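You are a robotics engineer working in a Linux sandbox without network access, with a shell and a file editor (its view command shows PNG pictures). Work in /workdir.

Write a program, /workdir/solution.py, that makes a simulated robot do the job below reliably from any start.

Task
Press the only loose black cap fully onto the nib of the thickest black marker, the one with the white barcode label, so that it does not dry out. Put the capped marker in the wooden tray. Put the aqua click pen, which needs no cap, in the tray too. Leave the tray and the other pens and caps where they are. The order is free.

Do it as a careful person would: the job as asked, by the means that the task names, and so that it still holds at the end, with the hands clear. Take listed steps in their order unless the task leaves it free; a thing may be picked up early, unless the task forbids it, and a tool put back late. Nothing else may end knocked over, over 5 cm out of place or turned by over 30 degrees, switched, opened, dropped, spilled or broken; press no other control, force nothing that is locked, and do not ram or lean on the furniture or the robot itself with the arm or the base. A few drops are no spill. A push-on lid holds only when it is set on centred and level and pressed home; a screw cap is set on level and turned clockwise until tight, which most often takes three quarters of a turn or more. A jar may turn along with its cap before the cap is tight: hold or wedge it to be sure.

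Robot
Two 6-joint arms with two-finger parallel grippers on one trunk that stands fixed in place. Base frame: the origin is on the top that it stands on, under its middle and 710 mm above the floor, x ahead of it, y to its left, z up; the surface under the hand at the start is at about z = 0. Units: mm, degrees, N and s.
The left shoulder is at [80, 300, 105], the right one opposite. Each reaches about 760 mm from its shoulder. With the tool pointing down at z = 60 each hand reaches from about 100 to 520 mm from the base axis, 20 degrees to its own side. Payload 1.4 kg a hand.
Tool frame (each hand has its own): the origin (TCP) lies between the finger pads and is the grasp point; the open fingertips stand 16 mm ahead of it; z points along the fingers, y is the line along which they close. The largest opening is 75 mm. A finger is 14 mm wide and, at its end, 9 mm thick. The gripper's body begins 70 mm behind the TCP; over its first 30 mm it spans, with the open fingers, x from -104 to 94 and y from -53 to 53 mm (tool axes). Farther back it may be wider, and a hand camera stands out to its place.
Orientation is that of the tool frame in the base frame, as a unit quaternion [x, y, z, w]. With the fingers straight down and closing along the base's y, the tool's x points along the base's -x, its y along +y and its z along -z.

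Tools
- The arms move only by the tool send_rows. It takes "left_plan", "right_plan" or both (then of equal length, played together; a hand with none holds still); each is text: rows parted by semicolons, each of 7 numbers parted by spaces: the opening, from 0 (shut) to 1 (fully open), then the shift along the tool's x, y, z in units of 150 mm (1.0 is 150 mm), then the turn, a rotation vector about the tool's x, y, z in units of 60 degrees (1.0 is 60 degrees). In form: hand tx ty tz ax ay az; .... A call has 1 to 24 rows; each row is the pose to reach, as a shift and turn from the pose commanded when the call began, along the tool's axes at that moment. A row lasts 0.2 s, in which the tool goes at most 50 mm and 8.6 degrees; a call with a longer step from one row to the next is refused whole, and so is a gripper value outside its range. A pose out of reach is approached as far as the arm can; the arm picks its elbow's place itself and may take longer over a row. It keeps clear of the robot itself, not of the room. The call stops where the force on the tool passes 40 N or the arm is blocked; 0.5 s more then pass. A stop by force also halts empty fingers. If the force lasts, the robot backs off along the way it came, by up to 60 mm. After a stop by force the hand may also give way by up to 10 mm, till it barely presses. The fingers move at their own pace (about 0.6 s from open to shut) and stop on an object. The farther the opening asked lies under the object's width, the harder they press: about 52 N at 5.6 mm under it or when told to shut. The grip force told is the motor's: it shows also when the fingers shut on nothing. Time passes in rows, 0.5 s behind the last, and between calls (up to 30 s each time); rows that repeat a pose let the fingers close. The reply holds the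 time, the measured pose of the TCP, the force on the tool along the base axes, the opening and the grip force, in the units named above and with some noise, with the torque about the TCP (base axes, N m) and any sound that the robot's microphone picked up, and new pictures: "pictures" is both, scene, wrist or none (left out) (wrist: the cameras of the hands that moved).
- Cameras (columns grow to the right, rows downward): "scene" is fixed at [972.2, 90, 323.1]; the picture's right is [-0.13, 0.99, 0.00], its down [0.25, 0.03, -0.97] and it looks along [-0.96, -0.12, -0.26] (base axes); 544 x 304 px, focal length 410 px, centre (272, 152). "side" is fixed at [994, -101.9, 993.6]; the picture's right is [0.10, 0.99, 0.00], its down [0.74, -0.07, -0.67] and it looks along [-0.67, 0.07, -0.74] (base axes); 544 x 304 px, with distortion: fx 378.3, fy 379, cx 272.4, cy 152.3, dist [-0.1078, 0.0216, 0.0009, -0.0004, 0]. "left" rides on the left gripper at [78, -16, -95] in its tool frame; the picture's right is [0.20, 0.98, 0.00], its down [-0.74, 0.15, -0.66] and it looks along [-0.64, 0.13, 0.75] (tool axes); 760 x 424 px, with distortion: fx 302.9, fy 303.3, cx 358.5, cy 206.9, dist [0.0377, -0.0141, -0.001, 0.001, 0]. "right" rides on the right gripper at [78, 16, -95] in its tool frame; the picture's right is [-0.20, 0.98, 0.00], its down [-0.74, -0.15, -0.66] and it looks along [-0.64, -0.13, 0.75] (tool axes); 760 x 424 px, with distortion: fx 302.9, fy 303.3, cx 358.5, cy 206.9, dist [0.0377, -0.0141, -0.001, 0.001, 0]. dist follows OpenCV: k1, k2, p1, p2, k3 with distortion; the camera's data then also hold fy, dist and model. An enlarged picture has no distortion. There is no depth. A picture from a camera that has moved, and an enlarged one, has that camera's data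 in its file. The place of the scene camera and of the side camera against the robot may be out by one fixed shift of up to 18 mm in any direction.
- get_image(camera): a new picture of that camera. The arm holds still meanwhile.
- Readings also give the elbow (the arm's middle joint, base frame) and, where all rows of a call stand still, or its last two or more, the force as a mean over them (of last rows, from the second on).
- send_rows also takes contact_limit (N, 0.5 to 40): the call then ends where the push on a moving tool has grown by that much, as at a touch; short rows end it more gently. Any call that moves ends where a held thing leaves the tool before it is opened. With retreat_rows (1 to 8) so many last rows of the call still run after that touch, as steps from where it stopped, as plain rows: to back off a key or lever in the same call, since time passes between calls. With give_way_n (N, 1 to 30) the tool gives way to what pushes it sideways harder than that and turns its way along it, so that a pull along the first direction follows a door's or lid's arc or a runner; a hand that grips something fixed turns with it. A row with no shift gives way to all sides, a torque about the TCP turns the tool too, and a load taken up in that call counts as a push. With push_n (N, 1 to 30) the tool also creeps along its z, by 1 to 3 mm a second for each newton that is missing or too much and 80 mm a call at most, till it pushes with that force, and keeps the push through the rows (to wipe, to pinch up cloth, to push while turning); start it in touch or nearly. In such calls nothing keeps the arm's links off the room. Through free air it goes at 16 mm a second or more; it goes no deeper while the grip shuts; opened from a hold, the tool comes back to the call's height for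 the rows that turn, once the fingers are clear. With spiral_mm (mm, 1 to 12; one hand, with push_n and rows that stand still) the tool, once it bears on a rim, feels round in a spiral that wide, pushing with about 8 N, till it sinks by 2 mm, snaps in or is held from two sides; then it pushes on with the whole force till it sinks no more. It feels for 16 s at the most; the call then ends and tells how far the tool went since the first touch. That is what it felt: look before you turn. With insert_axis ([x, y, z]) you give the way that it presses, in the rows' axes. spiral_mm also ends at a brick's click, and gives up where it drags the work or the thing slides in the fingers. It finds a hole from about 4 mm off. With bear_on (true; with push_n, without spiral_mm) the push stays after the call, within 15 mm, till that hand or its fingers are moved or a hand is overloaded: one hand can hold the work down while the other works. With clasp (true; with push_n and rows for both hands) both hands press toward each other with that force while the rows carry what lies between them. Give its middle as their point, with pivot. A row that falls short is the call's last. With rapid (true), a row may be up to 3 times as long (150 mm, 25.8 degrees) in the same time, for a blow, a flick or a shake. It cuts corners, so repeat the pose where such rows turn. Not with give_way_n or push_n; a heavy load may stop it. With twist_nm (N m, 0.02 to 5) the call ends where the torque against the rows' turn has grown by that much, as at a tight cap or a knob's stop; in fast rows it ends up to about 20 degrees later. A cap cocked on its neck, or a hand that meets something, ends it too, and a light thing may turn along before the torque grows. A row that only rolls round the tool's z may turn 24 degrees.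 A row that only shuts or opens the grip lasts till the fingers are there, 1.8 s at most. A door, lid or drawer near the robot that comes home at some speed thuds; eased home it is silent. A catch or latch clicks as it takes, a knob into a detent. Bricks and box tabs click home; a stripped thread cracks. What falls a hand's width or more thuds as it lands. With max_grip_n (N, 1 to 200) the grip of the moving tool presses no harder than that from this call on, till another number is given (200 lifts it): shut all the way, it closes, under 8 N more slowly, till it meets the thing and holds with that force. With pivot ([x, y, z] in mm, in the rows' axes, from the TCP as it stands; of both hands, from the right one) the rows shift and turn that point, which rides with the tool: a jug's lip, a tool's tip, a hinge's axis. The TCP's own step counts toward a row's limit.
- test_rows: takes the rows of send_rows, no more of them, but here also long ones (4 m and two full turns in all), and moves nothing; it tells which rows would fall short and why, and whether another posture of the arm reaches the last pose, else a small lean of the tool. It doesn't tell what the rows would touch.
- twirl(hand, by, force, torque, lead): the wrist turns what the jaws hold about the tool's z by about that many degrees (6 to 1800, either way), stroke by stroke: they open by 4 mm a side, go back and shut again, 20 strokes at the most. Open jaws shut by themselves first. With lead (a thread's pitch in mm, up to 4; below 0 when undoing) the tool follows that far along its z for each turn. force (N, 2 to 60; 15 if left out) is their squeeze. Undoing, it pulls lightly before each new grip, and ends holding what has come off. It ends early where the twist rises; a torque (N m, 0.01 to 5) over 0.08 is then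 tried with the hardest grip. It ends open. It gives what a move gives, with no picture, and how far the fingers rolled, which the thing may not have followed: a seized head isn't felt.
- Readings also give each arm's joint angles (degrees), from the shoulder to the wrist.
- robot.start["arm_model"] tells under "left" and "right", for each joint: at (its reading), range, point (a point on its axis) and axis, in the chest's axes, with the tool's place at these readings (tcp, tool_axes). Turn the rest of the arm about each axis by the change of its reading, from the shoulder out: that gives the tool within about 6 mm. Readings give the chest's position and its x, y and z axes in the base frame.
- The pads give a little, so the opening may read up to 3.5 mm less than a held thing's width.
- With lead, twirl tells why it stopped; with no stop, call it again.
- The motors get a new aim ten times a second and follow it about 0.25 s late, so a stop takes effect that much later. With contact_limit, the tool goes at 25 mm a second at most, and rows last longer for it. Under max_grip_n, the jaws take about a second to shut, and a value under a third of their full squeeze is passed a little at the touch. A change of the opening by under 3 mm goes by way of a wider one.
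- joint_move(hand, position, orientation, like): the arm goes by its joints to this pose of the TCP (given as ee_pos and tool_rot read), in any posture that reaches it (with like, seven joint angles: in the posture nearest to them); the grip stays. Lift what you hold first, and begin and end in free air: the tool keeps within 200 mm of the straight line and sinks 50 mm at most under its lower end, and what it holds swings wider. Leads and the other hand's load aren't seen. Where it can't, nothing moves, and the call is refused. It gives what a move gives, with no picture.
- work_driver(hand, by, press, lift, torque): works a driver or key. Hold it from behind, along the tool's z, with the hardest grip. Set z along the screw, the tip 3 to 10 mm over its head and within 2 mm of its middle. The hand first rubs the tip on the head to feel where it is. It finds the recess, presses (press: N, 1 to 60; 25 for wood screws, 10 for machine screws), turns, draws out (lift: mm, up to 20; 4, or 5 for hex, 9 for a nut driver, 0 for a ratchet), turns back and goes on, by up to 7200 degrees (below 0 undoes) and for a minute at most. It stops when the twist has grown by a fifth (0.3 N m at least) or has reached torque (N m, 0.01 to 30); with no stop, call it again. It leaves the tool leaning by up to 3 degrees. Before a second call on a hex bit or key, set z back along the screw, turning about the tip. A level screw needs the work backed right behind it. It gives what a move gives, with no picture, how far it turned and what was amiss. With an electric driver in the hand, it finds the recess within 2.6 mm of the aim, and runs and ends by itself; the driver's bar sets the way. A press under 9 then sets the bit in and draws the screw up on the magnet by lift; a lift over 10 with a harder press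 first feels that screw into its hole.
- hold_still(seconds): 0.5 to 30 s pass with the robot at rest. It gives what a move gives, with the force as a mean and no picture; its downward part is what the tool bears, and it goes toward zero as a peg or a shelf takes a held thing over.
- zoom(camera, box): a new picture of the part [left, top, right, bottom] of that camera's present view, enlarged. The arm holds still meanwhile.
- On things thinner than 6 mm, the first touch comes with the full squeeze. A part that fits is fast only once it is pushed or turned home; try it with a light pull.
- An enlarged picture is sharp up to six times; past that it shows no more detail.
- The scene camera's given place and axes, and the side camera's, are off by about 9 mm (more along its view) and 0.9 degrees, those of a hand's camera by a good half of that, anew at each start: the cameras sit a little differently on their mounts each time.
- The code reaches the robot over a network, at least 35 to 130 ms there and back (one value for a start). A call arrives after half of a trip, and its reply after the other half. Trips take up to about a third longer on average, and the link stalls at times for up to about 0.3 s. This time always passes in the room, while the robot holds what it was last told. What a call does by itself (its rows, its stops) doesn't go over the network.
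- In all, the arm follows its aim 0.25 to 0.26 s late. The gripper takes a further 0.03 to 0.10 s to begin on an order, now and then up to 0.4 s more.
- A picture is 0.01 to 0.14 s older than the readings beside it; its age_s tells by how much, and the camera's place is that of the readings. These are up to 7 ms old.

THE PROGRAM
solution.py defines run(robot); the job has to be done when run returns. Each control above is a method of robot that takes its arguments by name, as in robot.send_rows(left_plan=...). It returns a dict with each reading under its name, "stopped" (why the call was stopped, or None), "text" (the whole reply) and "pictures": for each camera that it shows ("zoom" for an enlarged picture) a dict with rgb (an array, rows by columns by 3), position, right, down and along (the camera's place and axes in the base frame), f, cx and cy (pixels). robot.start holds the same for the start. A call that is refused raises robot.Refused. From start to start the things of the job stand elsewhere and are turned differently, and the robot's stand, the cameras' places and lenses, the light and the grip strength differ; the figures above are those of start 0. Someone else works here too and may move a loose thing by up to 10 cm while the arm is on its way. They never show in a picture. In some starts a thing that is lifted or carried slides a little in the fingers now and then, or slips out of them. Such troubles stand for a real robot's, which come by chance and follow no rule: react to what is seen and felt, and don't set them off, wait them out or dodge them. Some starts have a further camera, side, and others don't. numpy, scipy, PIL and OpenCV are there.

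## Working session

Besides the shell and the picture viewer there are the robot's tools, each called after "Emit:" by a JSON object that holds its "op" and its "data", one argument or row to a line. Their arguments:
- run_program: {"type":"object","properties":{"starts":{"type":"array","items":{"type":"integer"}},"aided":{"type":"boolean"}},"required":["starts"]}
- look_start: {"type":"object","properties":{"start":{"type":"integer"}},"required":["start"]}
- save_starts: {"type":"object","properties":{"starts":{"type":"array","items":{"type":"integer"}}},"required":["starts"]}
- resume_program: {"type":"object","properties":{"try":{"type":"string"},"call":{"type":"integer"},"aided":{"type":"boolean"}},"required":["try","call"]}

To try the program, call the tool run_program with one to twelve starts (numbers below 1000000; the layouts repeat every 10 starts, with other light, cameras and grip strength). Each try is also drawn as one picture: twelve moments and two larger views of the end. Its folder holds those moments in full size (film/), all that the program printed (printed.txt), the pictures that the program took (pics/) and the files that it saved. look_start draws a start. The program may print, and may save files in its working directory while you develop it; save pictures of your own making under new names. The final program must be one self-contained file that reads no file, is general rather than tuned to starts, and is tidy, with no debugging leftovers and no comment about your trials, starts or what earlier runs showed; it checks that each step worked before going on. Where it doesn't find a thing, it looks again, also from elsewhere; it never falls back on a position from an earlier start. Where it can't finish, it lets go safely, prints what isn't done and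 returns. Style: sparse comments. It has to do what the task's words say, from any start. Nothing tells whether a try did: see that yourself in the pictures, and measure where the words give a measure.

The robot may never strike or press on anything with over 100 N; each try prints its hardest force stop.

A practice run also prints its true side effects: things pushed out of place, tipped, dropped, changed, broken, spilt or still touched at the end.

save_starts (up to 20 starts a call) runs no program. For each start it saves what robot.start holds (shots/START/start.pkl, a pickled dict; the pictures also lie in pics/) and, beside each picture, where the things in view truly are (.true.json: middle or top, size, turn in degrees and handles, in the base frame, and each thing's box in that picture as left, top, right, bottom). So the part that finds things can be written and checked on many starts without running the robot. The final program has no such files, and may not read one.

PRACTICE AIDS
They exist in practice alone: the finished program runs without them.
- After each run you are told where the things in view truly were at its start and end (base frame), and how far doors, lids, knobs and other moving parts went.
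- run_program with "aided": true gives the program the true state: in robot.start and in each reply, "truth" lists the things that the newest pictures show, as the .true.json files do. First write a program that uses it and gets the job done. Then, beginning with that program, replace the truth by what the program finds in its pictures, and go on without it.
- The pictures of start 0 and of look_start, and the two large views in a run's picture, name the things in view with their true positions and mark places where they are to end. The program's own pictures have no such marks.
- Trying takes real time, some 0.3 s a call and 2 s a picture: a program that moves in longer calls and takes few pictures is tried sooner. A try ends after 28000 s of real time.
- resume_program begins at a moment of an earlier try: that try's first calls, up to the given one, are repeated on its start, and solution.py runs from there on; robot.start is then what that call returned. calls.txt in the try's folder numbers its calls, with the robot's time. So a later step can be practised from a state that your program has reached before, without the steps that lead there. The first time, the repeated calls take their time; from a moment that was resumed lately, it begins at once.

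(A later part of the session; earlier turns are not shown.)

```bash
cd /workdir && cat src/p2.py
```

```text
# ---------------------------------------------------------------- things

@dataclass
class Axis:
    """Where a long thing lies: its station 0 and the direction in which stations grow."""
    origin: np.ndarray
    direction: np.ndarray

    def at(self, station):
        return self.origin + np.multiply.outer(station, self.direction)

    def to_base(self, p, R):
        return Axis(p + R @ self.origin, R @ self.direction)

    def to_tool(self, p, R):
        return Axis(R.T @ (self.origin - p), R.T @ self.direction)

    def settled(self, station):
        """Made exactly level about a station."""
        return Axis.through(self.at(station), level(self.direction), station)

    def flipped(self, length):
        return Axis(self.at(length), -self.direction)

    def along(self, direction, length):
        """Flipped, if need be, to point about in that direction."""
        return self if self.direction @ direction > 0 else self.flipped(length)

    def moved(self, shift):
        return Axis(self.origin + shift, self.direction)

    @staticmethod
    def through(point, direction, station):
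        return Axis(point - station * direction, direction)


class Thing:
    """A turned body: (station, radius) profile, the station to grip, and where it is black or has a clip."""

    def __init__(self, name, profile, grip, black=(), clip=(0, 0)):
        self.name, self.grip, self.black, self.clip = name, grip, black, clip
        self.profile = np.array(profile, float)
        self.length, self.radius = self.profile.max(0)


CAP = Thing('cap', [(0, 7.55), (32, 7.1), (32, 6.3), (37, 6.3), (38, 5.5)], 21, [(0, 38)], clip=(2.6, 29.5))
MARKER = Thing('marker', [(0, 1), (11.6, 3.65), (11.6, 4.55), (18.8, 5.15), (18.8, 6.25), (29.6, 6.25), (29.6, 8),
                          (118, 8), (119, 7.2)], 66, [(0, 32), (109, 119)])
CAPPED = Thing('capped marker', [(0, 5.5), (1, 6.3), (6, 6.3), (6, 7.1), (38, 7.55), (38, 8), (126, 8), (127, 7.2)],
               66, [(0, 40), (117, 127)], clip=(8.5, 35.4))
PEN = Thing('aqua pen', [(0, 5), (105, 5)], 52.5)
TRAY = Thing('tray', [(0, 12), (200, 12)], 100)
TRAY_WIDTH, TRAY_WALL = 110.0, 5.0
PEN_TINTED = 88.0
NECK, SHOULDER = 18.8, 29.6
# One finger's corners in the tool frame, y counted outwards from its pad.
FINGER = np.array([(6.5, 0, 15.5), (6.5, 2, 15.5), (0, 0, 15.5), (0, 2, 15.5), (-5.5, 0, 11), (-23, 0, -12), (5, 8, -14),
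                   (-75, 0, -66), (5, 25, -50), (5, 25, -68), (5, 0, -68)])


def circle(centre, normal, radius, count):
    _, u, v = triad(normal, np.eye(3)[np.argmin(np.abs(normal))]).T
    t = np.linspace(0, 2 * np.pi, count, endpoint=False)
    return centre + radius * (np.outer(np.cos(t), u) + np.outer(np.sin(t), v))


def finger_corners(p, R, gap, side):
    return p + ((FINGER + [0, gap / 2, 0]) * [1, side, 1]) @ R.T


# ---------------------------------------------------------------- pictures

class View:
    """A picture with its camera; valid marks the pixels that the robot does not hide."""

    def __init__(self, picture, position, white=1.0):
        self.rgb = np.asarray(picture['rgb'], np.float32) / np.float32(white)
        self.grey = self.rgb.mean(2)
        self.valid = np.ones(self.grey.shape, np.uint8)
        self.position = position
        self.axes = np.array([picture['right'], picture['down'], picture['along']], float)
        self.f = np.array([picture['f'], picture.get('fy', picture['f'])], float)
        self.c = np.array([picture['cx'], picture['cy']], float)
        self.dist = np.array(picture.get('dist', np.zeros(5)), float)

    def project(self, X):
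        c = (np.asarray(X, float) - self.position) @ self.axes.T
        x, y = np.moveaxis(c[..., :2] / np.maximum(c[..., 2:], 1.0), -1, 0)
        k1, k2, p1, p2, k3 = self.dist
        r2 = np.minimum(x * x + y * y, 2.5)
        gain = 1 + r2 * (k1 + r2 * (k2 + r2 * k3))
        near = r2 < 2.5
        return np.stack([x * gain + near * (2 * p1 * x * y + p2 * (r2 + 2 * x * x)),
                         y * gain + near * (2 * p2 * x * y + p1 * (r2 + 2 * y * y))], -1) * self.f + self.c

    def ray(self, uv):
        K = np.array([[self.f[0], 0, self.c[0]], [0, self.f[1], self.c[1]], [0, 0, 1]])
        xy = cv2.undistortPoints(np.array(uv, float).reshape(1, 1, 2), K, self.dist)[0, 0]
        return unit(np.r_[xy, 1] @ self.axes)

    def scale(self, point):
        """Pixels to a millimetre there."""
        return self.f[0] / max((point - self.position) @ self.axes[2], 30)

    def sees(self, uv, margin=2):
        h, w = self.grey.shape
        u, v = np.moveaxis(np.round(uv).astype(int), -1, 0)
        inside = (u >= margin) & (u < w - margin) & (v >= margin) & (v < h - margin)
        return inside & (self.valid[np.clip(v, 0, h - 1), np.clip(u, 0, w - 1)] > 0)

    def hide(self, points, grow=0.0):
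        hull = cv2.convexHull(np.clip(self.project(points), -9999, 9999).astype(np.int32))
        cv2.fillConvexPoly(self.valid, hull, 0)
        if grow:
            cv2.polylines(self.valid, [hull], True, 0, int(2 * grow * self.scale(points[0])) + 1)

    def hide_spheres(self, spheres):
        for *centre, radius in spheres:
            if (centre - self.position) @ self.axes[2] > .6 * radius:
                self.hide(circle(centre, centre - self.position, radius + 6, 12))

    def plan(self, image, centre, half, z, step, slant=1.7):
        """The image laid onto a level plane: grid points, values, and where they are seen well."""
        k = np.arange(-half, half + step, step)
        grid = np.stack(np.meshgrid(centre[0] + k, centre[1] + k, [z], indexing='ij'), -1)[:, :, 0]
        uv = self.project(grid)
        steep = np.linalg.norm(grid[..., :2] - self.position[:2], axis=-1) < slant * (self.position[2] - z)
        image = cv2.GaussianBlur(image, (0, 0), max(.35 * step * self.scale(at_height(centre, z)), .3))
        values = cv2.remap(image, uv.astype(np.float32), None, cv2.INTER_LINEAR, borderMode=cv2.BORDER_REPLICATE)
        return grid, values, self.sees(uv) & steep

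    def covers(self, points, radius):
        """Whether the table around each point is in plain view."""
        around = points[:, None] + np.vstack([np.zeros(3), circle(0, UP, radius, 8)])
        steep = np.linalg.norm((points - self.position)[:, :2], axis=1) < 1.3 * self.position[2]
        return steep & self.sees(self.project(around)).all(1)

    def brightness(self):
        return np.percentile(self.rgb[::3, ::3].max(2)[self.valid[::3, ::3] > 0], 65)

    def smooth(self):
        return cv2.GaussianBlur(self.rgb, (0, 0), 1.0) + 5

    def wood(self):
        r, g, b = cv2.split(self.smooth())
        return ((r > 1.33 * b) & (g > 1.12 * b) & (r > 1.05 * g) & (r < 1.6 * g) & (r > .2 * self.brightness())).astype(np.float32)

    def aqua(self):
        r, g, b = cv2.split(self.smooth())
        return np.log(np.minimum(g, b) / r) * ((b < 1.25 * g) & (g > .3 * self.brightness()))

    def clutter(self):
        """Whatever is not bare table; glare and soft shadows do not count."""
        rgb, bright = self.smooth(), self.brightness()
        value = np.minimum(rgb.max(2), bright)
        dent = cv2.morphologyEx(value, cv2.MORPH_BLACKHAT, np.ones((9, 9), np.uint8))
        return ((dent > .16 * bright) | (value < .35 * bright) | (rgb.max(2) > 1.3 * rgb.min(2))).astype(np.float32)


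def slopes(grey, sigma):
    """Gradient of log brightness, scaled so that a sharp step reads its full height."""
    log = cv2.GaussianBlur(np.log(grey + 15), (0, 0), sigma)
    return [cv2.Sobel(log, cv2.CV_32F, *order) * np.float32(np.hypot(sigma, .8) * 2.5 / 8) for order in ((1, 0), (0, 1))]


def best_shift(gradient, uv, normals, reach, stride=1):
    """The pixel shift that lays an outline best onto dark-to-light steps, and its score."""
    gx, gy = (np.pad(g, reach + 1) for g in gradient)
    k = np.arange(-reach, reach + 1, stride)
    du, dv = (m.ravel() for m in np.meshgrid(k, k))
    u, v = np.round(uv).astype(int).T[..., None] + reach + 1
    score = np.clip(gx[v + dv, u + du] * normals[:, :1] + gy[v + dv, u + du] * normals[:, 1:], -.3, .7).mean(0)
    i = np.argmax(score)
    return np.array([du[i], dv[i]]), score[i]


def mount_error(view, p, R, gap):
    """Shift of a hand's camera, in the tool frame, that puts the fingertips where they show."""
    log = cv2.GaussianBlur(np.log(view.grey + 15), (0, 0), .8)
    k = np.arange(-34, 34.1, .5)
    shifts = np.stack(np.meshgrid(k, k), -1).reshape(-1, 2)
    tips, seen = [], []
    for side in (1, -1):
        tip, root = (p + R @ [x, side * (gap / 2 + y), z] for x, y, z in ((6, 1, 15.5), (0, 3, 0)))
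        apex = view.project(tip)
        inward = unit(view.project(root) - apex)

        def patch(points):
            uv = apex + shifts[:, None] + np.array(points) @ [inward, [inward[1], -inward[0]]]
            return map_coordinates(log, [uv[..., 1], uv[..., 0]], order=1, mode='nearest').mean(1)

        around = [patch([(t, flank * (5 + .5 * t)) for t in (3, 8, 14)]) for flank in (1, -1)]
        inside = [patch([(2, 0)]), patch([(t, 0) for t in (6, 10, 16, 24)]), patch([(t, 0) for t in (34, 44, 54)])]
        above = patch([(-2, -1.5), (-2, 0), (-2, 1.5)])
        score = np.min(around + [above], 0) - np.max(inside, 0)
        best = np.argmax(score + .5 * (above - inside[0]))
        if score[best] < .2:
            return None
        tips.append(tip)
        seen.append(apex + shifts[best])
    found = least_squares(lambda t: (view.project(np.array(tips) - R @ t) - seen).ravel(), np.zeros(3))
    return found.x if norm(found.fun) < 6 and norm(found.x) < 20 else None


# ---------------------------------------------------------------- finding black things

def outline(view, thing, axis, step=1.0):
    """Silhouette of the black parts of a turned body: points, their stations, pixels and outward normals."""
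    a, to_camera = axis.direction, view.position - axis.origin
    _, u, n = triad(a, to_camera).T
    X, T, S = [], [], []
    for (s0, r0), (s1, r1) in zip(thing.profile[:-1], thing.profile[1:]):
        if s1 - s0 < 2:
            continue
        s, slope = np.arange(s0 + .5 * step, s1 - .3, step), (r1 - r0) / (s1 - s0)
        r = r0 + slope * (s - s0)
        cos = np.clip((r + slope * (to_camera @ a - s)) / (to_camera @ u), -1, 1)
        for side in (1, -1):
            m = np.outer(cos, u) + side * np.outer(np.sqrt(1 - cos ** 2), n)
            X.append(axis.at(s) + r[:, None] * m)
            T.append(a + slope * m)
            S.append(s)
    spokes = circle(0, a, 1, 32 if step >= 1 else 64)
    rings = [axis.at(s) + r * spokes for s, r in thing.profile]
    for (s, r), ring in zip(thing.profile, rings):
        every = 1 if r > 4 else 4
        X.append(ring[::every])
        T.append(np.cross(a, spokes)[::every])
        S.append(np.full(len(X[-1]), s))
    X, T, S = np.vstack(X), np.vstack(T), np.concatenate(S)
    uv = view.project(X)
    d = view.project(X + .05 * T) - uv
    N = np.stack([d[:, 1], -d[:, 0]], 1) / (np.linalg.norm(d, axis=1, keepdims=True) + 1e-12)
    N *= np.sign(np.sum(N * (uv - view.project(axis.at(S))), 1))[:, None]
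    probe = uv + N * .35 * view.scale(axis.at(thing.length / 2))
    flat = [view.project(ring).astype(np.float32) for ring in rings]
    keep = view.sees(uv, 3) & np.any([(S >= first) & (S <= last) for first, last in thing.black], 0)
    for pair in zip(flat, flat[1:]):
        hull = cv2.convexHull(np.vstack(pair), clockwise=False)[:, 0]
        edge, rel = np.roll(hull, -1, 0) - hull, probe[:, None] - hull
        keep &= (edge[:, 0] * rel[..., 1] - edge[:, 1] * rel[..., 0] < 0).any(1)
    return X[keep], S[keep], uv[keep], N[keep]


def find_edges(view, uv, N, reach, flank):
    """Offset along N of the best dark-to-light step, and its contrast over so many pixels to either side."""
    side = int(2 * flank)
    t = np.arange(-2 * np.ceil(reach) - 2 - side, 2 * np.ceil(reach) + 3 + side) / 2
    line, along = uv[:, None] + t[:, None] * N[:, None], np.stack([N[:, 1], -N[:, 0]], 1)[:, None]
    grey = sum(map_coordinates(view.grey, np.moveaxis(line + k * along, -1, 0)[::-1], order=1, mode='nearest')
               for k in (-1, 0, 1)) / 3
    slope, t = grey[:, side + 2:2 - side] - grey[:, side - 2:-side - 2], t[side:-side]
    peak = (slope >= np.roll(slope, 1, 1)) & (slope >= np.roll(slope, -1, 1))
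    peak[:, [0, -1]] = False
    contrast, broad = (peak * np.log((grey[:, side + k:grey.shape[1] - side + k] + 15) / (grey[:, side - k:-side - k] + 15))
                       for k in (4, side))
    i, k = np.arange(len(uv)), np.clip(np.argmax(contrast * np.exp(-.5 * (t / reach) ** 2), 1), 1, len(t) - 2)
    before, top, after = slope[i, k - 1], slope[i, k], slope[i, k + 1]
    offset = t[k] + .25 * np.clip((after - before) / np.maximum(2 * top - before - after, 1e-6), -1, 1)
    return offset, np.minimum(np.maximum(contrast, broad), 2.5 * contrast)[i, k]


def slide(view, thing, axis, span, reach, turns, depth=0.0):
    """Coarse match: shift and turn the silhouette of a span of stations across the line of sight."""
    middle = np.mean(span)
    sight = unit(axis.at(middle) - view.position)
    centre = axis.at(middle) + depth * sight
    px = view.scale(centre)
    gradient = [g * view.valid for g in slopes(view.grey, max(.5 * px, .8))]
    best = -1, axis
    for degrees in turns:
        direction = turn(sight, degrees) @ axis.direction
        _, S, uv, N = outline(view, thing, Axis.through(centre, direction, middle), 1.5)
        use = (S >= span[0]) & (S <= span[1])
        if use.sum() >= 10:
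            shift, score = best_shift(gradient, uv[use], N[use], int(reach * px), max(1, int(.6 * px)))
            point = view.position + view.ray(view.project(centre) + shift) * norm(centre - view.position)
            if score > best[0]:
                best = score, Axis.through(point, direction, middle)
    return best[1]


def fit(view, thing, axis, span, sigma=(6, 4), reach=2.0, step=1.0):
    """Fit a span of the silhouette (sigma: doubt of the guess, mm and degrees).

    Returns the axis, and for the outline points in view their stations and whether each found its edge.
    """
    middle = np.mean(span)
    centre0, direction0 = centre, direction = axis.at(middle), axis.direction
    px = view.scale(centre)
    prior = 1 / np.r_[np.full(3, sigma[0]), np.full(2, np.radians(sigma[1])), 1, 1] ** 2
    clip = np.zeros(2)
    for window in np.geomspace(max(reach * px, 2.5), 2.0, 7):
        X, S, uv, N = outline(view, thing, Axis.through(centre, direction, middle), step)
        X, S, uv, N = (v[(S >= span[0]) & (S <= span[1])] for v in (X, S, uv, N))
        if len(X) < 12:
            return axis, np.zeros(1), np.zeros(1, bool)
        # A clip may widen either flank.
        flank = (X - centre) @ np.cross(direction, view.position - centre)
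        on_clip = np.stack([flank > 0, flank < 0], 1) * ((S > thing.clip[0]) & (S < thing.clip[1]))[:, None] * px
        offset, contrast = find_edges(view, uv + N * (on_clip @ clip)[:, None], N, window, max(2, 2 * px))
        sways = circle(0, direction, 1, 4)[:2]
        moves = list(np.eye(3)) + [np.cross(np.cross(direction, sway), X - centre) for sway in sways]
        J = np.column_stack([np.sum((view.project(X + 1e-3 * m) - uv) * N, 1) * 1e3 for m in moves] + [on_clip])
        back, x = np.r_[centre0 - centre, sways @ direction0, -clip], np.zeros(7)
        for scale in np.geomspace(window, max(window / 6, .4), 5):
            w = np.clip((contrast - .15) / .35, 0, 1) / (1 + ((offset - J @ x) / scale) ** 2) ** 2 / max(scale, .8) ** 2
            x = np.linalg.solve(J.T @ (J * w[:, None]) + np.diag(prior), J.T @ (w * offset) + prior * back)
        centre, direction = centre + x[:3], unit(direction + x[3:5] @ sways)
        clip = np.clip(clip + x[5:], 0, 2.6)
        prior[5:] = 1
        prior[5 + np.argmin(clip)] = 1e4 if window < 3.5 else 1
    good = (np.abs(offset - J @ x) < max(1.0, .25 * px)) & (contrast > .25)
    return Axis.through(centre, direction, middle), S, good


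def black_candidates(view, thing, centre, half, count):
    """Match a top-down template of the thing over a square of the table; best (score, axis) first."""
    step = 1.5
    light = np.maximum(view.rgb.max(2) / view.brightness(), .7 * view.wood())
    grid, value, seen = view.plan(light.astype(np.float32), centre, half, thing.radius, step)
    # On and beside the arms' grey foot plates, only what is darker still counts.
    plate = (grid[..., 0] < 125) & (np.abs(grid[..., 1]) > 170)
    ground = cv2.morphologyEx(value, cv2.MORPH_CLOSE, np.ones((17, 17), np.uint8))
    value[plate] /= np.clip(1.3 * ground[plate], .3, 1)
    pad, size = int(thing.length / step), len(grid)
    dark, seen = np.pad(np.clip((.55 - value) / .2, 0, 1), pad), np.pad(seen, pad)
    # What is not seen gets the benefit of the doubt.
    may_be_dark, may_be_light = np.where(seen, dark, np.float32(.55)), np.where(seen, 1 - .7 * dark, np.float32(.88))

    def rails(first, last, spacing, beyond, sides):
        return [(s, side * max(np.interp(s, *thing.profile.T) + beyond, 0))
                for s in np.arange(first, last, spacing) for side in sides]

    (front, *rear), end = thing.black, thing.length
    best, azimuths = np.zeros_like(value), np.zeros_like(value)
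    for azimuth in np.arange(0, 360 if rear else 180, 5):
        def mean(points, stretch=0, image=may_be_dark):
            offsets = (np.array(points) - [end / 2 - stretch, 0]) @ [heading(azimuth)[:2], heading(azimuth + 90)[:2]]
            return sum(image[i:i + size, j:j + size] for i, j in np.round(offsets / step).astype(int) + pad) / len(points)

        def clear(points, stretch=0):
            return mean(points, stretch, may_be_light)

        score = mean(rails(front[0] + 4, front[1] - 2, 4, -2, (-1, 0, 1))) * clear([(-6, t) for t in (-4, 0, 4)])
        score *= clear(rails(0, end, 5, 6, [1])) * clear(rails(0, end, 5, 6, [-1]))
        beyond = [(end + 7, t) for t in (-4, 0, 4)]
        if rear:
            tail = rails(rear[0][0] + 3, end - 2, 3, -2.5, (-1, 0, 1))
            score *= np.max([(.3 + .7 * mean(tail, k)) * clear(beyond, k) for k in (-8, -4, 0, 4, 8)], 0)
            score *= 1 - .2 * mean(rails(front[1] + 6, front[1] + 36, 6, -9, [1]))
        else:
            score *= clear(beyond)
        azimuths[score > best] = azimuth
        best = np.maximum(best, score)
    found = []
    for _ in range(count):
        i = np.unravel_index(np.argmax(best), best.shape)
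        found.append((best[i], Axis.through(grid[i], heading(azimuths[i]), end / 2)))
        best[np.linalg.norm(grid - grid[i], axis=-1) < 20] = 0
    return found


def match(view, thing, axis, reach=4.0):
    """Fit the whole thing near a guess. Returns the share of its black outline that is borne out, and the axis."""
    whole, best = (0, thing.length), (0.0, axis)
    for depth in (0, -11, 11, -22, 22)[:5 if reach > 20 else 3]:
        guess = slide(view, thing, axis, whole, reach, (-6, -3, 0, 3, 6), depth)
        fitted, S, good = fit(view, thing, guess, whole, (10, 4))
        shares = [good[(S >= first) & (S <= last)] for first, last in thing.black]
        quality = sum(map(np.sum, shares)) / max(sum(map(len, shares)), 70)
        if quality > best[0]:
            best = quality, fitted
        if quality > .88:
            break
    return best


def black_sightings(view, thing, centre, half):
    found = []
    for score, axis in black_candidates(view, thing, centre, half, 4):
        if score > .35:
            quality, fitted = best_match(view, thing, axis)
            found.append((max(quality, .62 * score), fitted if quality > .55 else axis))
    return found


def best_match(view, thing, axis, reach=4.0):
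    """As match, with the thing tried both ways round; it has to lie on the table."""
    quality, axis = max((match(view, thing, guess, reach) for guess in (axis, axis.flipped(thing.length))), key=lambda m: m[0])
    at_rest = abs(axis.at(thing.length / 2)[2] - thing.radius) < 30 and abs(axis.direction[2]) < .35
    return quality * at_rest, axis


# ---------------------------------------------------------------- finding coloured things

def pen_sightings(view, centre, half):
    """Long aqua patches; the colour is strong near the tip and fades towards the button."""
    grid, tint, seen = view.plan(view.aqua(), centre, half + 50, PEN.radius, 1.0, slant=2.6)
    tint = (tint - np.median(np.r_[tint[seen & (np.abs(tint) < .15)], 0])) * seen
    mask = cv2.morphologyEx((tint > .065).astype(np.uint8), cv2.MORPH_CLOSE, np.ones((5, 5), np.uint8))
    count, labels, stats, _ = cv2.connectedComponentsWithStats(mask)
    found = []
    for k in range(1, count):
        if not 100 < stats[k, cv2.CC_STAT_AREA] < 2600 or np.sum(tint[labels == k] > .14) < 25:
            continue
        points = grid[labels == k]
        middle = points.mean(0)
        direction = level(np.linalg.svd(points - middle, full_matrices=False)[2][0])
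        along, width = (points - middle) @ direction, 3.5 * np.std((points - middle) @ np.cross(UP, direction))
        if 3.5 < width < 22 and 2.5 * width < np.ptp(along) < 150:
            ends = np.array([along.min(), along.max()])
            beyond = np.round((middle + np.outer(ends + [-4, 4], direction) - grid[0, 0])[:, :2]).astype(int)
            whole = seen[tuple(np.clip(beyond, 0, len(seen) - 1).T)]
            if whole.sum() == 1:
                ends += ~whole * np.array([-1, 1]) * max(PEN_TINTED - np.ptp(along), 0)
            found.append((min(.45 + np.ptp(along) / 170, 1), Axis.through(middle + direction * ends.mean(), direction, PEN.grip)))
    return found


def tray_sightings(view, centre, half):
    """Match the tray's footprint; where the picture leaves its place open, the one nearest to centre wins."""
    step = 4.0
    wood = view.wood()
    grid, share, seen = view.plan(wood, centre, half + 130, TRAY.radius, step, slant=2.4)
    k = np.arange(-36, 37) * step
    offsets = np.stack(np.meshgrid(k, k, [0], indexing='ij'), -1)[:, :, 0]
    best = .15, None
    for azimuth in range(0, 180, 4):
        outside = np.maximum(np.abs(offsets @ heading(azimuth)) - TRAY.length / 2,
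                             np.abs(offsets @ heading(azimuth + 90)) - TRAY_WIDTH / 2) - 4
        score = sum(cv2.filter2D(signal * seen, -1, region / np.sum(outside < 0), borderType=cv2.BORDER_CONSTANT)
                    for signal, region in ((1.6 * share - .6, outside < 0), (-share, (outside > 3) & (outside < 26))))
        score -= 3e-4 * np.linalg.norm(grid - at_height(centre, TRAY.radius), axis=-1)
        i = np.unravel_index(np.argmax(score), score.shape)
        if score[i] > best[0]:
            best = score[i], Axis.through(grid[i], heading(azimuth), TRAY.grip)
    return [fit_tray(view, wood, best[1])] if best[1] else []


def fit_tray(view, wood, axis):
    """Fit the tray's box to the rim of the wood-coloured region. Returns the share of that rim on it, and the axis."""
    box = np.array([(x, y, z) for x in (-1, 1) for y in (-1, 1) for z in (-1, 1)]) * [TRAY.length / 2, TRAY_WIDTH / 2, TRAY.radius]
    frame = np.column_stack([axis.direction, np.cross(UP, axis.direction), UP])

    def placed(x):
        return axis.at(TRAY.grip) + x[:3], Rot.from_rotvec(x[3:], degrees=True).as_matrix() @ frame

    def beyond(x, uv):
        """Distance of pixels outside the box's silhouette."""
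        middle, R = placed(x)
        corners = view.project(middle + box @ R.T)
        on_hull = cv2.convexHull(corners.astype(np.float32), returnPoints=False)[:, 0]
        hull = corners[on_hull]
        edge = np.roll(hull, -1, 0) - hull
        normals = np.c_[edge[:, 1], -edge[:, 0]] / (np.linalg.norm(edge, axis=1, keepdims=True) + 1e-9)
        normals *= np.sign(np.sum(normals * (hull - hull.mean(0)), 1))[:, None]
        return np.sum((uv[:, None] - hull) * normals, 2).max(1) / view.scale(middle)

    mask = cv2.morphologyEx((wood * view.valid).astype(np.uint8), cv2.MORPH_OPEN, np.ones((5, 5), np.uint8))
    contours = [c[:, 0] for c in cv2.findContours(mask, cv2.RETR_EXTERNAL, cv2.CHAIN_APPROX_NONE)[0] if len(c) > 60]
    x = np.zeros(6)
    rim = np.vstack(contours + [np.zeros((1, 2))])[::4].astype(np.float32)
    rim = rim[beyond(x, rim) < 30]
    if len(rim) > 30:
        # Things in the tray cut bays into the region; only its convex outline counts.
        hull = cv2.convexHull(rim)
        outer = np.array([cv2.pointPolygonTest(hull, point, True) < 5 for point in rim.tolist()])
        rim = rim[outer & np.all([view.sees(rim + step) for step in ((5, 0), (-5, 0), (0, 5), (0, -5))], 0)]
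    if len(rim) < 30:
        return 0.0, axis
    doubt = np.array([30, 30, 8, 3, 3, 10])
    for scale in (8, 4, 2, 1.5):
        weights = 1 / (1 + (beyond(x, rim) / scale) ** 2) / np.sqrt(len(rim) / 40)
        x = least_squares(lambda y: np.r_[beyond(y, rim) * weights, y / doubt], x, x_scale=doubt).x
    middle, R = placed(x)
    probes = np.array([(a, b, 1) for a in np.linspace(-1, 1, 7) for b in (-1, 0, 1)]) * box[-1]
    in_view = view.sees(view.project(middle + probes @ R.T)).mean()
    return np.mean(np.abs(beyond(x, rim)) < 3) * min(.5 + in_view, 1), Axis.through(middle, R[:, 0], TRAY.grip)


def sightings(view, thing, centre, half):
    """What may be the thing within a square of the table: (quality, axis), best first."""
    if thing is TRAY:
        found = tray_sightings(view, centre, half)
    elif thing is PEN:
        found = pen_sightings(view, centre, half)
    else:
        found = black_sightings(view, thing, centre, half)
    places = [(quality, axis, axis.at(thing.grip)) for quality, axis in found]
    return sorted(((quality, axis) for quality, axis, (x, y, _) in places if 40 < x < 680 and abs(y) < 500),
                  key=lambda sighting: -sighting[0])
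```

```bash
cd /workdir && cat src/p3.py
```

```text
class Eyes:
    """The hand cameras, calibrated on the fingertips, and a map of where the table is bare."""

    MAP_CENTRE, MAP_HALF, MAP_STEP = (320, 0), 240, 4

    def __init__(self, rig):
        self.rig = rig
        self.lens, self.white, self.mounts = {}, {}, {hand: [] for hand in HANDS}
        self.bare = np.zeros([2 * self.MAP_HALF // self.MAP_STEP + 1] * 2, np.uint8)

    def look(self, hand, axis=None, span=None, margin=10, show_held=False):
        """A picture from a hand; with axis, enlarged on that span of its stations."""
        rig = self.rig
        p, R = rig.pose(hand)
        picture = rig.picture(hand, None if axis is None else self.box(hand, axis.to_tool(p, R), span, margin))
        if hand not in self.lens:
            self.lens[hand] = lens = View(picture, R.T @ (picture['position'] - p))
            lens.axes = lens.axes @ R
            colour = np.median((lens.rgb[:140] + 1) / (lens.grey[:140, :, None] + 1), (0, 1))
            self.white[hand] = colour / colour.mean()
        lens, mounts = self.lens[hand], self.mounts[hand]
        view = View(picture, p + R @ lens.position, self.white[hand])
        if axis is None and rig.gap(hand) > 70 and len(mounts) < 5:
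            error = mount_error(view, p, R, rig.gap(hand))
            if error is not None:
                mounts.append(lens.position + error)
                lens.position = np.median(mounts, 0)
                view.position = p + R @ lens.position
        for side in (1, -1):
            view.hide(finger_corners(p, R, rig.gap(hand), side), 1.5)
        view.hide(p + np.array([(x, y, z) for x, z in ((5, -55), (-90, -50), (5, -80)) for y in (-70, 70)]) @ R.T)
        if not show_held:
            feet = [(*arm.base[:2], z, 26) for arm in rig.arms.values() for z in (35, 60, 85)]
            upper_arm = rig.spheres(hand)[LINKS:LINKS + 5] - [0, 0, 0, 19]
            view.hide_spheres(np.vstack([rig.spheres(OTHER[hand]), upper_arm, TRUNK_SPHERES, feet]))
            for holder in HANDS:
                if rig.held[holder]:
                    ends = rig.held_axis(holder).at(np.array([-8, rig.held[holder][0].length + 8]))
                    view.hide(np.vstack([circle(end, ends[1] - ends[0], 12, 8) for end in ends]))
        if axis is None and p[2] > 90:
            _, clutter, seen = view.plan(view.clutter(), self.MAP_CENTRE, self.MAP_HALF, 4, self.MAP_STEP)
            self.bare[seen] = clutter[seen] < .08
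        return view

    def box(self, hand, axis, span, margin):
        lens = self.lens[hand]
        size = np.array(lens.grey.shape[::-1]) - 1
        uv = lens.project((axis.at(np.array(span))[:, None] + margin * np.vstack([np.eye(3), -np.eye(3)])).reshape(-1, 3))
        low, high = np.clip(uv.min(0), 0, size), np.clip(uv.max(0), 0, size)
        half = size / 2 * max(((high - low) / size).max(), .2)
        middle = np.clip((low + high) / 2, half, size - half)
        return np.r_[middle - half, middle + half]

    def cells(self, points):
        cells = np.round((points[..., :2] - self.MAP_CENTRE + self.MAP_HALF) / self.MAP_STEP).astype(int)
        return np.clip(cells, 0, len(self.bare) - 1)

    def mark(self, thing, axis, bare):
        ends = self.cells(axis.at(np.array([0, thing.length])))[:, ::-1]
        cv2.line(self.bare, *map(tuple, ends.tolist()), int(bare), 11 if bare else 4)

    def roomiest(self, footprints, near):
        """Table points, ordered by how much bare table lies around a footprint (offsets) put there."""
        room = cv2.distanceTransform(np.pad(self.bare, 1), cv2.DIST_L2, 5)[1:-1, 1:-1] * self.MAP_STEP
        spots = np.array([(x, y, 0) for x in range(200, 451, 15) for y in range(-180, 181, 15)], float)
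        ranked = []
        for k, footprint in enumerate(footprints):
            around = room[tuple(np.moveaxis(self.cells(spots[:, None] + footprint), -1, 0))]
            score = np.minimum(around, 55).min(1) + .1 * around.mean(1) - .03 * np.linalg.norm(spots - near, axis=1)
            ranked += [(value, k, spot) for value, spot in zip(score, spots)]
        return [(k, spot) for _, k, spot in sorted(ranked, key=lambda entry: -entry[0])]


# ---------------------------------------------------------------- pressing the cap on

def pose_for(hold, axis, station, roll=0.0):
    """Tool pose that brings a held axis onto the given one."""
    R = aligned(hold.direction, axis.direction, roll)
    return axis.at(station) - R @ hold.at(station), R


def swirl():
    """A turn and a half round the unit circle, out from its middle and back."""
    return [min(1, phase / 90, (540 - phase) / 90) * heading(phase - 30)[:2] for phase in range(30, 541, 30)]


class Coupling:
    """Brings the nib (left hand) into the cap (right hand), watched by the right camera."""

    STIFFNESS = np.array([280, 280, 270, 12.5, 12.5, 12]) * 1e3  # N mm per radian

    def __init__(self, rig, eyes):
        self.rig, self.eyes = rig, eyes
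        # Both as the right camera sees them, which takes in both arms' reading errors.
        self.nib, self.mouth = rig.held['left'][1], rig.held['right'][1]
        self.aims = None
        self.sounds_before = len(rig.sounds)

    def cap(self):
        return self.mouth.to_base(*self.rig.pose('right'))

    def marker(self):
        return self.nib.to_base(*self.rig.pose('left'))

    def depth(self):
        marker = self.marker()
        return (self.cap().origin - marker.origin) @ marker.direction

    def offset(self):
        marker, cap = self.marker(), self.cap()
        return norm(np.cross(marker.at(max(self.depth(), 8)) - cap.origin, cap.direction))

    def see_cap(self, view, reach):
        """The fit sets out from too near, so that it settles on the outer edge of the rim."""
        span = (0, 20)
        axis = slide(view, CAP, self.cap(), span, reach, (-8, 0, 8), -reach)
        axis, _, good = fit(view, CAP, axis, span, (6, 6), 1.5, .5)
        if good.mean() < .55:
            return False
        self.mouth = axis.to_tool(*self.rig.pose('right'))
        self.rig.held['right'] = CAP, self.mouth
        return True

    def see_nib(self, view, reach, trust):
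        """The nib's steps are much alike at other distances, so several distances are tried."""
        span, best = (0, 40), (.58, None)
        for depth in sorted(np.arange(-reach, reach + 1, 7), key=abs):
            guess = slide(view, MARKER, self.marker(), span, reach, (-10, -5, 0, 5, 10), depth)
            axis, S, good = fit(view, MARKER, guess, span, (10, 6), 2.0, .5)
            quality = good[S < 32].sum() / max(np.sum(S < 32), 90)
            if quality > best[0]:
                best = quality, axis
            if quality > .8:
                break
        if best[1]:
            seen = best[1].to_tool(*self.rig.pose('left'))
            self.nib = Axis(trust * seen.origin + (1 - trust) * self.nib.origin,
                            unit(trust * seen.direction + (1 - trust) * self.nib.direction))
        return best[1] is not None

    def left_pose(self, line, depth, R):
        """Left tool pose, turned as little as may be from R, with the marker so deep along line."""
        R = Rot.align_vectors([line.direction], [R @ self.nib.direction])[0].as_matrix() @ R
        return line.origin - R @ self.nib.at(depth), R

    def line_up(self):
        """Servo the nib, which waits beyond the cap as the camera looks, to just before the middle of the mouth."""
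        rig = self.rig
        for step in range(9):
            cap = self.cap()
            view = self.eyes.look('right', cap, (-45, 14), 14 if step else 45, show_held=True)
            cap_seen = self.see_cap(view, 4)
            view.hide(np.vstack([circle(end, cap.direction, CAP.radius, 12) for end in self.cap().at(np.array([0, 30]))]), 1)
            if not (cap_seen and self.see_nib(view, 7 if step else 28, 1 if step < 3 else .5)):
                raise Setback('cap and nib are not seen well')
            cap = self.cap()
            if step > 1 and self.offset() < max(.8, .3 * step) and angle(self.marker().direction, -cap.direction) < 3:
                return
            if step == 0:
                self.draw_back(12)
            line = Axis(cap.origin, -cap.direction)
            rig.glide('left', *self.left_pose(line, -3 if step else -12, rig.pose('left')[1]), step=8)
        raise Setback('the nib could not be lined up')

    def draw_back(self, clear):
        """Move the marker back along itself until its tip is so far before the mouth."""
        way = self.depth() + clear
        if way > 0:
            self.rig.glide('left', self.rig.pose('left')[0] + self.marker().direction * way, step=6)

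    def drive(self, steps):
        """Play (depth, force, sway, tilt) steps. The aims lead each joint by what that force bends it."""
        rig = self.rig
        if self.aims is None:
            self.rest = {hand: (*rig.pose(hand), rig.joints(hand)) for hand in HANDS}
            self.aims = {hand: rig.pose(hand) for hand in HANDS}
            self.line = Axis(self.cap().origin, -self.cap().direction)
        across = triad(self.line.direction, self.rest['right'][1][:, 1])[:, 1:]
        paths = {hand: [] for hand in HANDS}
        for depth, force, sway, tilt in steps:
            tilted = Rot.from_rotvec(across @ tilt, degrees=True).apply(self.line.direction)
            poses = {'left': self.left_pose(Axis(self.line.origin + across @ sway, tilted), depth, self.rest['left'][1]),
                     'right': self.rest['right'][:2]}
            for hand, arm in rig.arms.items():
                q = arm.solve(*poses[hand], self.rest[hand][2])[0]
                points, axes = arm.forward(q)[2:]
                torques = np.cross(axes, self.line.origin - points) @ self.line.direction * -SIDE[hand] * force
                paths[hand].append(arm.forward(q + np.degrees(torques / self.STIFFNESS))[:2])
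        origins, self.aims = self.aims, None
        rig.play(paths, origins)
        self.aims = {hand: path[-1] for hand, path in paths.items()}

    def push(self, depths, forces):
        self.drive([(depth, force, (0, 0), (0, 0)) for depth, force in np.broadcast(depths, forces)])

    def seat(self):
        """Enter the cap; tilted and circling under a light push, the neck's step slips past the rim."""
        load = 2.0
        self.push(np.linspace(0, NECK + 3, 8), 0)
        self.push(NECK + 3, [load / 2, load])
        for attempt, radius in enumerate((5, 7, 9, 7, 10, 12, 9, 12)):
            if not 10 < self.depth() < SHOULDER + 9 or self.offset() > 9:
                raise Setback('the nib missed the cap')
            if self.depth() > SHOULDER - 1:
                return
            tilt = 4 * heading(90 * (attempt // 3))[:2]
            self.drive([(NECK + 3, load, radius * sway, tilt * norm(sway)) for sway in swirl()])
            self.push(np.linspace(NECK + 6, SHOULDER + 2, 4), load)
        raise Setback('the cap does not slide over the neck')

    def heard(self, word):
        return any(word in sound for sound in self.rig.sounds[self.sounds_before:])

    def press(self, must_snap):
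        """Press harder until the cap snaps home, rocking it if it is slow to; ease off and try it with a light pull."""
        for force in range(4, 21, 2):
            self.push(SHOULDER + 2, [force - 1, force])
            if force in (12, 16) and not self.heard('snap'):
                self.drive([(SHOULDER + 2, force, 4 * sway, 2 * sway * np.sign(14 - force)) for sway in swirl()])
            if self.heard('snap') or self.offset() > 12:
                break
        self.push(SHOULDER, np.r_[np.arange(force - 1.5, 0, -1.5), 0])
        home = self.depth()
        self.push(SHOULDER, [-1, -2, -3, -3])
        fast = self.depth() > home - 5 and not self.heard('pop') and (self.heard('snap') or not must_snap)
        self.push(self.depth(), [-2, -1, 0])
        if not fast:
            raise Setback('the cap does not hold')
```

```bash
cd /workdir && sed -n 1,280p src/p4.py
```

```text
# ---------------------------------------------------------------- the job

# A grasp is a hand and the direction, in its tool frame, in which the thing's stations grow.
EASY_GRASPS = [(hand, pitched(sign, pitch)) for pitch in (0, 12, -15) for hand in HANDS for sign in (1, -1)]
FAR_GRASPS = [(hand, pitched(sign, pitch)) for pitch in (24, 34) for hand in HANDS for sign in (1, -1)]
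BACK_GRASPS = [(hand, pitched(sign, pitch)) for pitch in (-26, -33) for hand in HANDS for sign in (1, -1)]
CAP_GRASPS = [('right', pitched(-1, pitch)) for pitch in (-15, -8, -22, 0)]
NIB_GRASPS = [('left', pitched(1, pitch)) for pitch in (12, 22, 0)]
ASIDE = (0, 60, -60, 120, -120, 160, -160)
ROLLS = (0, 10, -10, 20, -20, 30, -30)
CAP_LEAN = 45
HIGH_LOOK = 142
MIDDLE = np.array([270, -20, 0.0])
SURE = {CAP: .8, MARKER: .66, CAPPED: .7, PEN: .8, TRAY: .8}


def hold_of(thing, direction, station=None, off_centre=0):
    """Where a thing that rests on the table lies between fingers whose tips touch the table."""
    return Axis.through(np.array([0, off_centre, 16.5 - thing.radius]), direction, station or thing.grip)


def flat_distance(a, b):
    return norm((a - b)[:2])


def beside(line):
    """Where the marker waits, clear of the hand that brings the cap."""
    return line.moved(80 * np.cross(line.direction, UP) + 24 * line.direction)


def tray_frame(tray):
    along = level(tray.direction)
    return tray.at(TRAY.grip), np.column_stack([along, np.cross(UP, along), UP])


def lies_in(tray, thing, axis):
    ends = axis.to_tool(*tray_frame(tray)).at(np.array([.1, .9]) * thing.length)
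    return (np.abs(ends[:, :2]) < np.array([TRAY.length, TRAY_WIDTH]) / 2 - TRAY_WALL + 3).all()


class Job:
    def __init__(self, robot):
        self.rig = Rig(robot)
        self.eyes = Eyes(self.rig)
        self.seen = self.rig.last_seen
        self.surveyed = self.capped = False
        self.capping_tries = self.failed_couplings = 0
        self.leads = {}
        self.missed_at = []
        self.stowed = {}  # each with its offset from the tray's middle

    # ------------------------------------------------------------ looking

    def park(self, hand):
        self.rig.opening[hand] = 1.0
        self.rig.travel(hand, *parking_pose(hand), room=15)

    def viewpoint(self, spot, distance, hands, wish, first_roll):
        """A (hand, position, rotation) from which the camera has the spot in view, or else comes nearest to that."""
        arms = self.rig.arms
        for _ in range(25):
            options = [(*wish, 0)] if wish and wish[0] in hands else []
            for pitch, aside, hand, roll in product((0, 14), ASIDE, hands, (first_roll, 0, 40, -40, 80, -80, 105, -105)):
                options.append((hand, aligned(pitched(1, pitch), turn(UP, roll) @ level(arms[hand].base - spot)), aside))
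            for hand, R, aside in options:
                p = spot - R @ [-22, aside, distance]
                if p[0] > 80 and arms[hand].ease(p, R) > 10:
                    return hand, p, R
            spot = spot + 30 * level([300, 170 * SIDE[hands[0]] + .1, 0] - spot)
        raise Setback('no place to look from')

    def overlook(self, spot, distance, hands=HANDS, wish=None, first_roll=0):
        """Bring a free hand's camera over a spot; wish is a (hand, rotation) to try first. Returns the hand."""
        rig = self.rig
        hands = sorted((hand for hand in hands if not rig.held[hand]), key=lambda hand: norm(rig.arms[hand].base - spot))
        if not hands:
            raise Setback('no hand is free to look')
        hand, p, R = self.viewpoint(at_height(spot, 8), HIGH_LOOK if at_the_side(spot) else distance, hands, wish, first_roll)
        rig.opening[hand] = 1.0
        rig.travel(hand, p, R)
        return hand

    def survey(self):
        """Calibrate the cameras, map the table and note where each thing seems to lie."""
        rig = self.rig
        for hand in HANDS:
            rig.rise(hand, 148)
        for hand in HANDS:
            self.park(hand)
        for hand in HANDS:
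            for k, (x, y) in enumerate([(330, 130), (170, 170), (200, 20), (330, 260), (400, 60), (260, 100)]):
                if k > 2 and len(self.eyes.mounts[hand]) > 2:
                    break
                spot = np.array([x, y * SIDE[hand], 0.0])
                self.overlook(spot, HIGH_LOOK, [hand])
                view = self.eyes.look(hand)
                for thing in (CAP, MARKER, PEN, TRAY):
                    self.leads[thing] = self.leads.get(thing, []) + sightings(view, thing, spot, 240)[:1]
            self.park(hand)
        self.surveyed = True

    def examine(self, thing, axis, grasps):
        """Look closely at a lead, following it if it has moved. Returns the thing's axis, or None."""
        doubts = 0
        for _ in range(6):
            spot = axis.at(thing.length / 2)
            grasp = None if doubts or thing is TRAY else next(self.ways_to_take(thing, axis, grasps), None)
            wish = grasp and (grasp[0], aligned(grasp[1].direction, axis.settled(0).direction, grasp[2]))
            if wish and angle(wish[1][:, 2], -UP) > 18:
                wish = None
            hand = self.overlook(spot, HIGH_LOOK if thing is TRAY else 118, wish=wish, first_roll=-40 * doubts)
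            view = self.eyes.look(hand)
            found = sightings(view, thing, spot, 135)
            if not found or found[0][0] < .4:
                return None
            quality, axis = found[0]
            if flat_distance(axis.at(thing.length / 2), spot) > 40:
                continue
            if thing.black:
                quality, axis = best_match(self.eyes.look(hand, axis, (0, thing.length), 20), thing, axis, 8)
            if quality > SURE[thing]:
                self.seen[thing] = axis = axis.settled(thing.grip)
                return axis
            doubts += 1
            if doubts > 1 or quality < .35:
                break
        return None

    def search(self, thing):
        """Yields (quality, axis) leads: where it was last seen, those of the survey, then those of new looks around."""
        known = [(1, self.seen[thing])] if thing in self.seen else []
        known += sorted(self.leads.pop(thing, []), key=lambda lead: -lead[0])
        yield from known[:1] + [lead for lead in known[1:] if lead[0] > .6]
        origin = known[0][1].at(thing.grip) if known else MIDDLE
        unseen = np.array([(x, y, 8.0) for x in range(80, 561, 40) for y in range(-400, 401, 40)])
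        reach = np.min([np.linalg.norm(unseen - arm.base, axis=1) for arm in self.rig.arms.values()], 0)
        unseen = np.array(sorted(unseen[(reach > 45) & (reach < 560)], key=lambda spot: flat_distance(spot, origin)))
        while len(unseen):
            spot = unseen[0]
            view = self.eyes.look(self.overlook(spot, HIGH_LOOK))
            unseen = unseen[1:][~view.covers(unseen[1:], 25)]
            yield from sightings(view, thing, spot, 240)[:2]

    def find(self, thing, grasps=()):
        tried = []
        for quality, lead in self.search(thing):
            place = lead.at(thing.length / 2)
            if quality > .45 and sum(flat_distance(place, other) < 40 for other in tried) < (3 if quality > .85 else 1):
                tried.append(place)
                axis = self.examine(thing, lead, grasps)
                if axis:
                    return axis
        raise NotFound(thing)

    # ------------------------------------------------------------ picking up and putting down

    def freedom(self, hand, hold, axis, station, roll=0):
        """How freely the hand can come straight down to bring a held axis onto the given one."""
        return self.rig.arms[hand].ease_down(*pose_for(hold, axis.settled(station), station, roll))

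    def way_in(self, thing, axis, hand, hold, roll):
        """(ease, lead): the hand comes straight down or, if that is cramped, farther out by lead and slides in."""
        arm, span = self.rig.arms[hand], 2 * (thing.radius + abs(hold.origin[1]))
        p, R = pose_for(hold, axis.settled(thing.grip), thing.grip, roll)
        straight = arm.ease_down(p, R, span + 24), np.zeros(3)
        if straight[0] > 8 or (ease := arm.ease(p, R, span + 10)) < 0:
            return straight
        lead = np.copysign(20, (p - axis.at(thing.length / 2)) @ axis.direction) * level(axis.direction)
        return max(straight, (min(ease, arm.ease_down(p + lead, R, span + 10)), lead), key=lambda way: way[0])

    def ways_to_take(self, thing, axis, wanted):
        """Yields (hand, hold, roll): the wanted grasps, the easy ones of a free hand, then any that has room."""
        spare = sorted(EASY_GRASPS + FAR_GRASPS, key=lambda grasp: bool(self.rig.held[grasp[0]]))
        for grasps, margin in ((wanted, 10), (wanted, 7), (spare, 14)):
            for hand, direction in grasps:
                if self.freedom(hand, hold_of(thing, direction), axis, thing.grip) > margin:
                    yield hand, hold_of(thing, direction), 0
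        # Beside an arm's foot the hand leans away, or stands off so that one finger sweeps the thing in.
        stances = list(product(ROLLS[:5], (thing.grip, 36, thing.length - 30, 20, thing.length - 12), [0]))
        stances += product([0], (10, 20, 36, thing.length - 12), (22, -22))
        ranked = []
        for (roll, station, off_centre), (hand, direction) in product(stances, spare + BACK_GRASPS):
            if not 9 < station < thing.length - 9:
                continue
            hold = hold_of(thing, direction, station, off_centre)
            ease, lead = self.way_in(thing, axis, hand, hold, roll)
            if ease > 0:
                awkward = .2 * (abs(roll) + norm(lead)) + .2 * abs(off_centre) + ((station - thing.grip) / 20) ** 2 + 8 * abs(direction[2])
                ranked.append((awkward - min(ease, 20) - 2 * min(ease, 6), (hand, hold, roll)))
        yield from (way for _, way in sorted(ranked, key=lambda entry: entry[0]))

    def look_down(self, hand, thing, axis, reach):
        """The thing's axis seen from just above it, or None if it is no longer there."""
        if thing.black:
            view = self.eyes.look(hand, axis, (0, thing.length), reach + 8)
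            quality, seen = match(view, thing, axis, reach)
            return seen.settled(thing.grip) if quality > .55 else None
        for quality, seen in sightings(self.eyes.look(hand), thing, axis.at(thing.grip), 80):
            if quality > .7 and flat_distance(seen.at(thing.grip), axis.at(thing.grip)) < 40:
                return seen.along(axis.direction, thing.length)
        return None

    def hover(self, thing, hand, hold, roll, lead):
        """Close in on the thing look by look; returns whether it is still there."""
        rig, axis = self.rig, self.seen[thing]
        for step, rise in enumerate((36, 20, 20, 20, 20)):
            play = 5 if lead.any() else 10 if step else 18
            gap = min(2 * (thing.radius + abs(hold.origin[1]) + play), FULL_OPENING)
            p, R = pose_for(hold, axis, thing.grip, roll)
            p = p + lead + rise * UP
            # Stand back, as far as there is room, until the near end is in the picture.
            ends = axis.to_tool(p, R).at(np.array([0, thing.length]))
            stride = .3 * max(*(ends @ [1, 0, .1] - (51 if step else 43)), 0) * level(R[:, 0])
            for _ in range(4):
                p = p + stride * (rig.arms[hand].ease_down(p + stride, R, gap) > 6)
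            rig.opening[hand] = gap / FULL_OPENING
            (rig.glide if step else rig.travel)(hand, p, R)
            before, axis = axis, self.look_down(hand, thing, axis, 12 if step else 24)
            if axis is None:
                return False
            self.seen[thing] = axis
            if step and flat_distance(axis.at(thing.grip), before.at(thing.grip)) < 4:
                break
        return True

    def close_on(self, thing, hand, hold, roll, lead):
        """Go down to the table round the thing and shut; returns whether the opening then fits it."""
        rig = self.rig
        p, R = pose_for(hold, self.seen[thing], thing.grip, roll)
        rig.glide(hand, p + lead + 12 * UP, R, step=8)
        lower_finger = (thing.radius + 12) * abs(R[2, 1])
        if flat_distance(rig.pose(hand)[0], p + lead) > 7:
            return False
        if rig.touch_down(hand, p[2] + lower_finger) > (8 if thing.black else 16):
            return False
        if lead.any():
            rig.glide(hand, rig.pose(hand)[0] + 5 * UP)
            rig.glide(hand, at_height(p, rig.pose(hand)[0][2]), R, step=2)
        if lower_finger > 2 or lead.any():
            rig.grip(hand, 2 * thing.radius + 5)
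            rig.touch_down(hand, rig.pose(hand)[0][2])
        rig.grip(hand, 0)
        if 1.05 * thing.radius < rig.gap(hand) < 2 * thing.radius + (3.5 if thing is CAP else 1.2):
            return True
        rig.grip(hand, 2 * thing.radius + 16)
        return False

    def pick(self, thing, hand, hold, roll):
        """Take the thing from where it was last seen; returns whether it is held."""
        rig = self.rig
        lead = self.way_in(thing, self.seen[thing], hand, hold, roll)[1]
        if self.hover(thing, hand, hold, roll, lead) and self.close_on(thing, hand, hold, roll, lead):
            rig.held[hand] = thing, Axis(hold.origin * [1, 0, 1], hold.direction)
            self.eyes.mark(thing, self.seen[thing], bare=True)
        if lead.any():
            rig.glide(hand, rig.pose(hand)[0] + lead + 8 * UP, step=5)
        rig.rise(hand, CARRY_HEIGHT)
        return bool(rig.held[hand])

    def lower(self, hand, p):
        rig = self.rig
        rig.glide(hand, p + 22 * UP, step=12)
        return rig.touch_down(hand, p[2])

    def let_go(self, hand):
        rig = self.rig
        self.eyes.mark(rig.held[hand][0], rig.held_axis(hand), bare=False)
        rig.forget_hold(hand)
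        rig.grip(hand, rig.gap(hand) + 13)
        rig.rise(hand, CARRY_HEIGHT)

    def lay_aside(self, hand, grasps=()):
        """Lay the held thing on bare table, where one of the given grasps can take it."""
        rig = self.rig
        thing, hold = rig.held[hand]
        azimuths = range(0, 360, 20)
        stations = np.linspace(0, thing.length, 7) - thing.grip
        ranked = self.eyes.roomiest([np.outer(stations, heading(azimuth)) for azimuth in azimuths], rig.pose(hand)[0])
```

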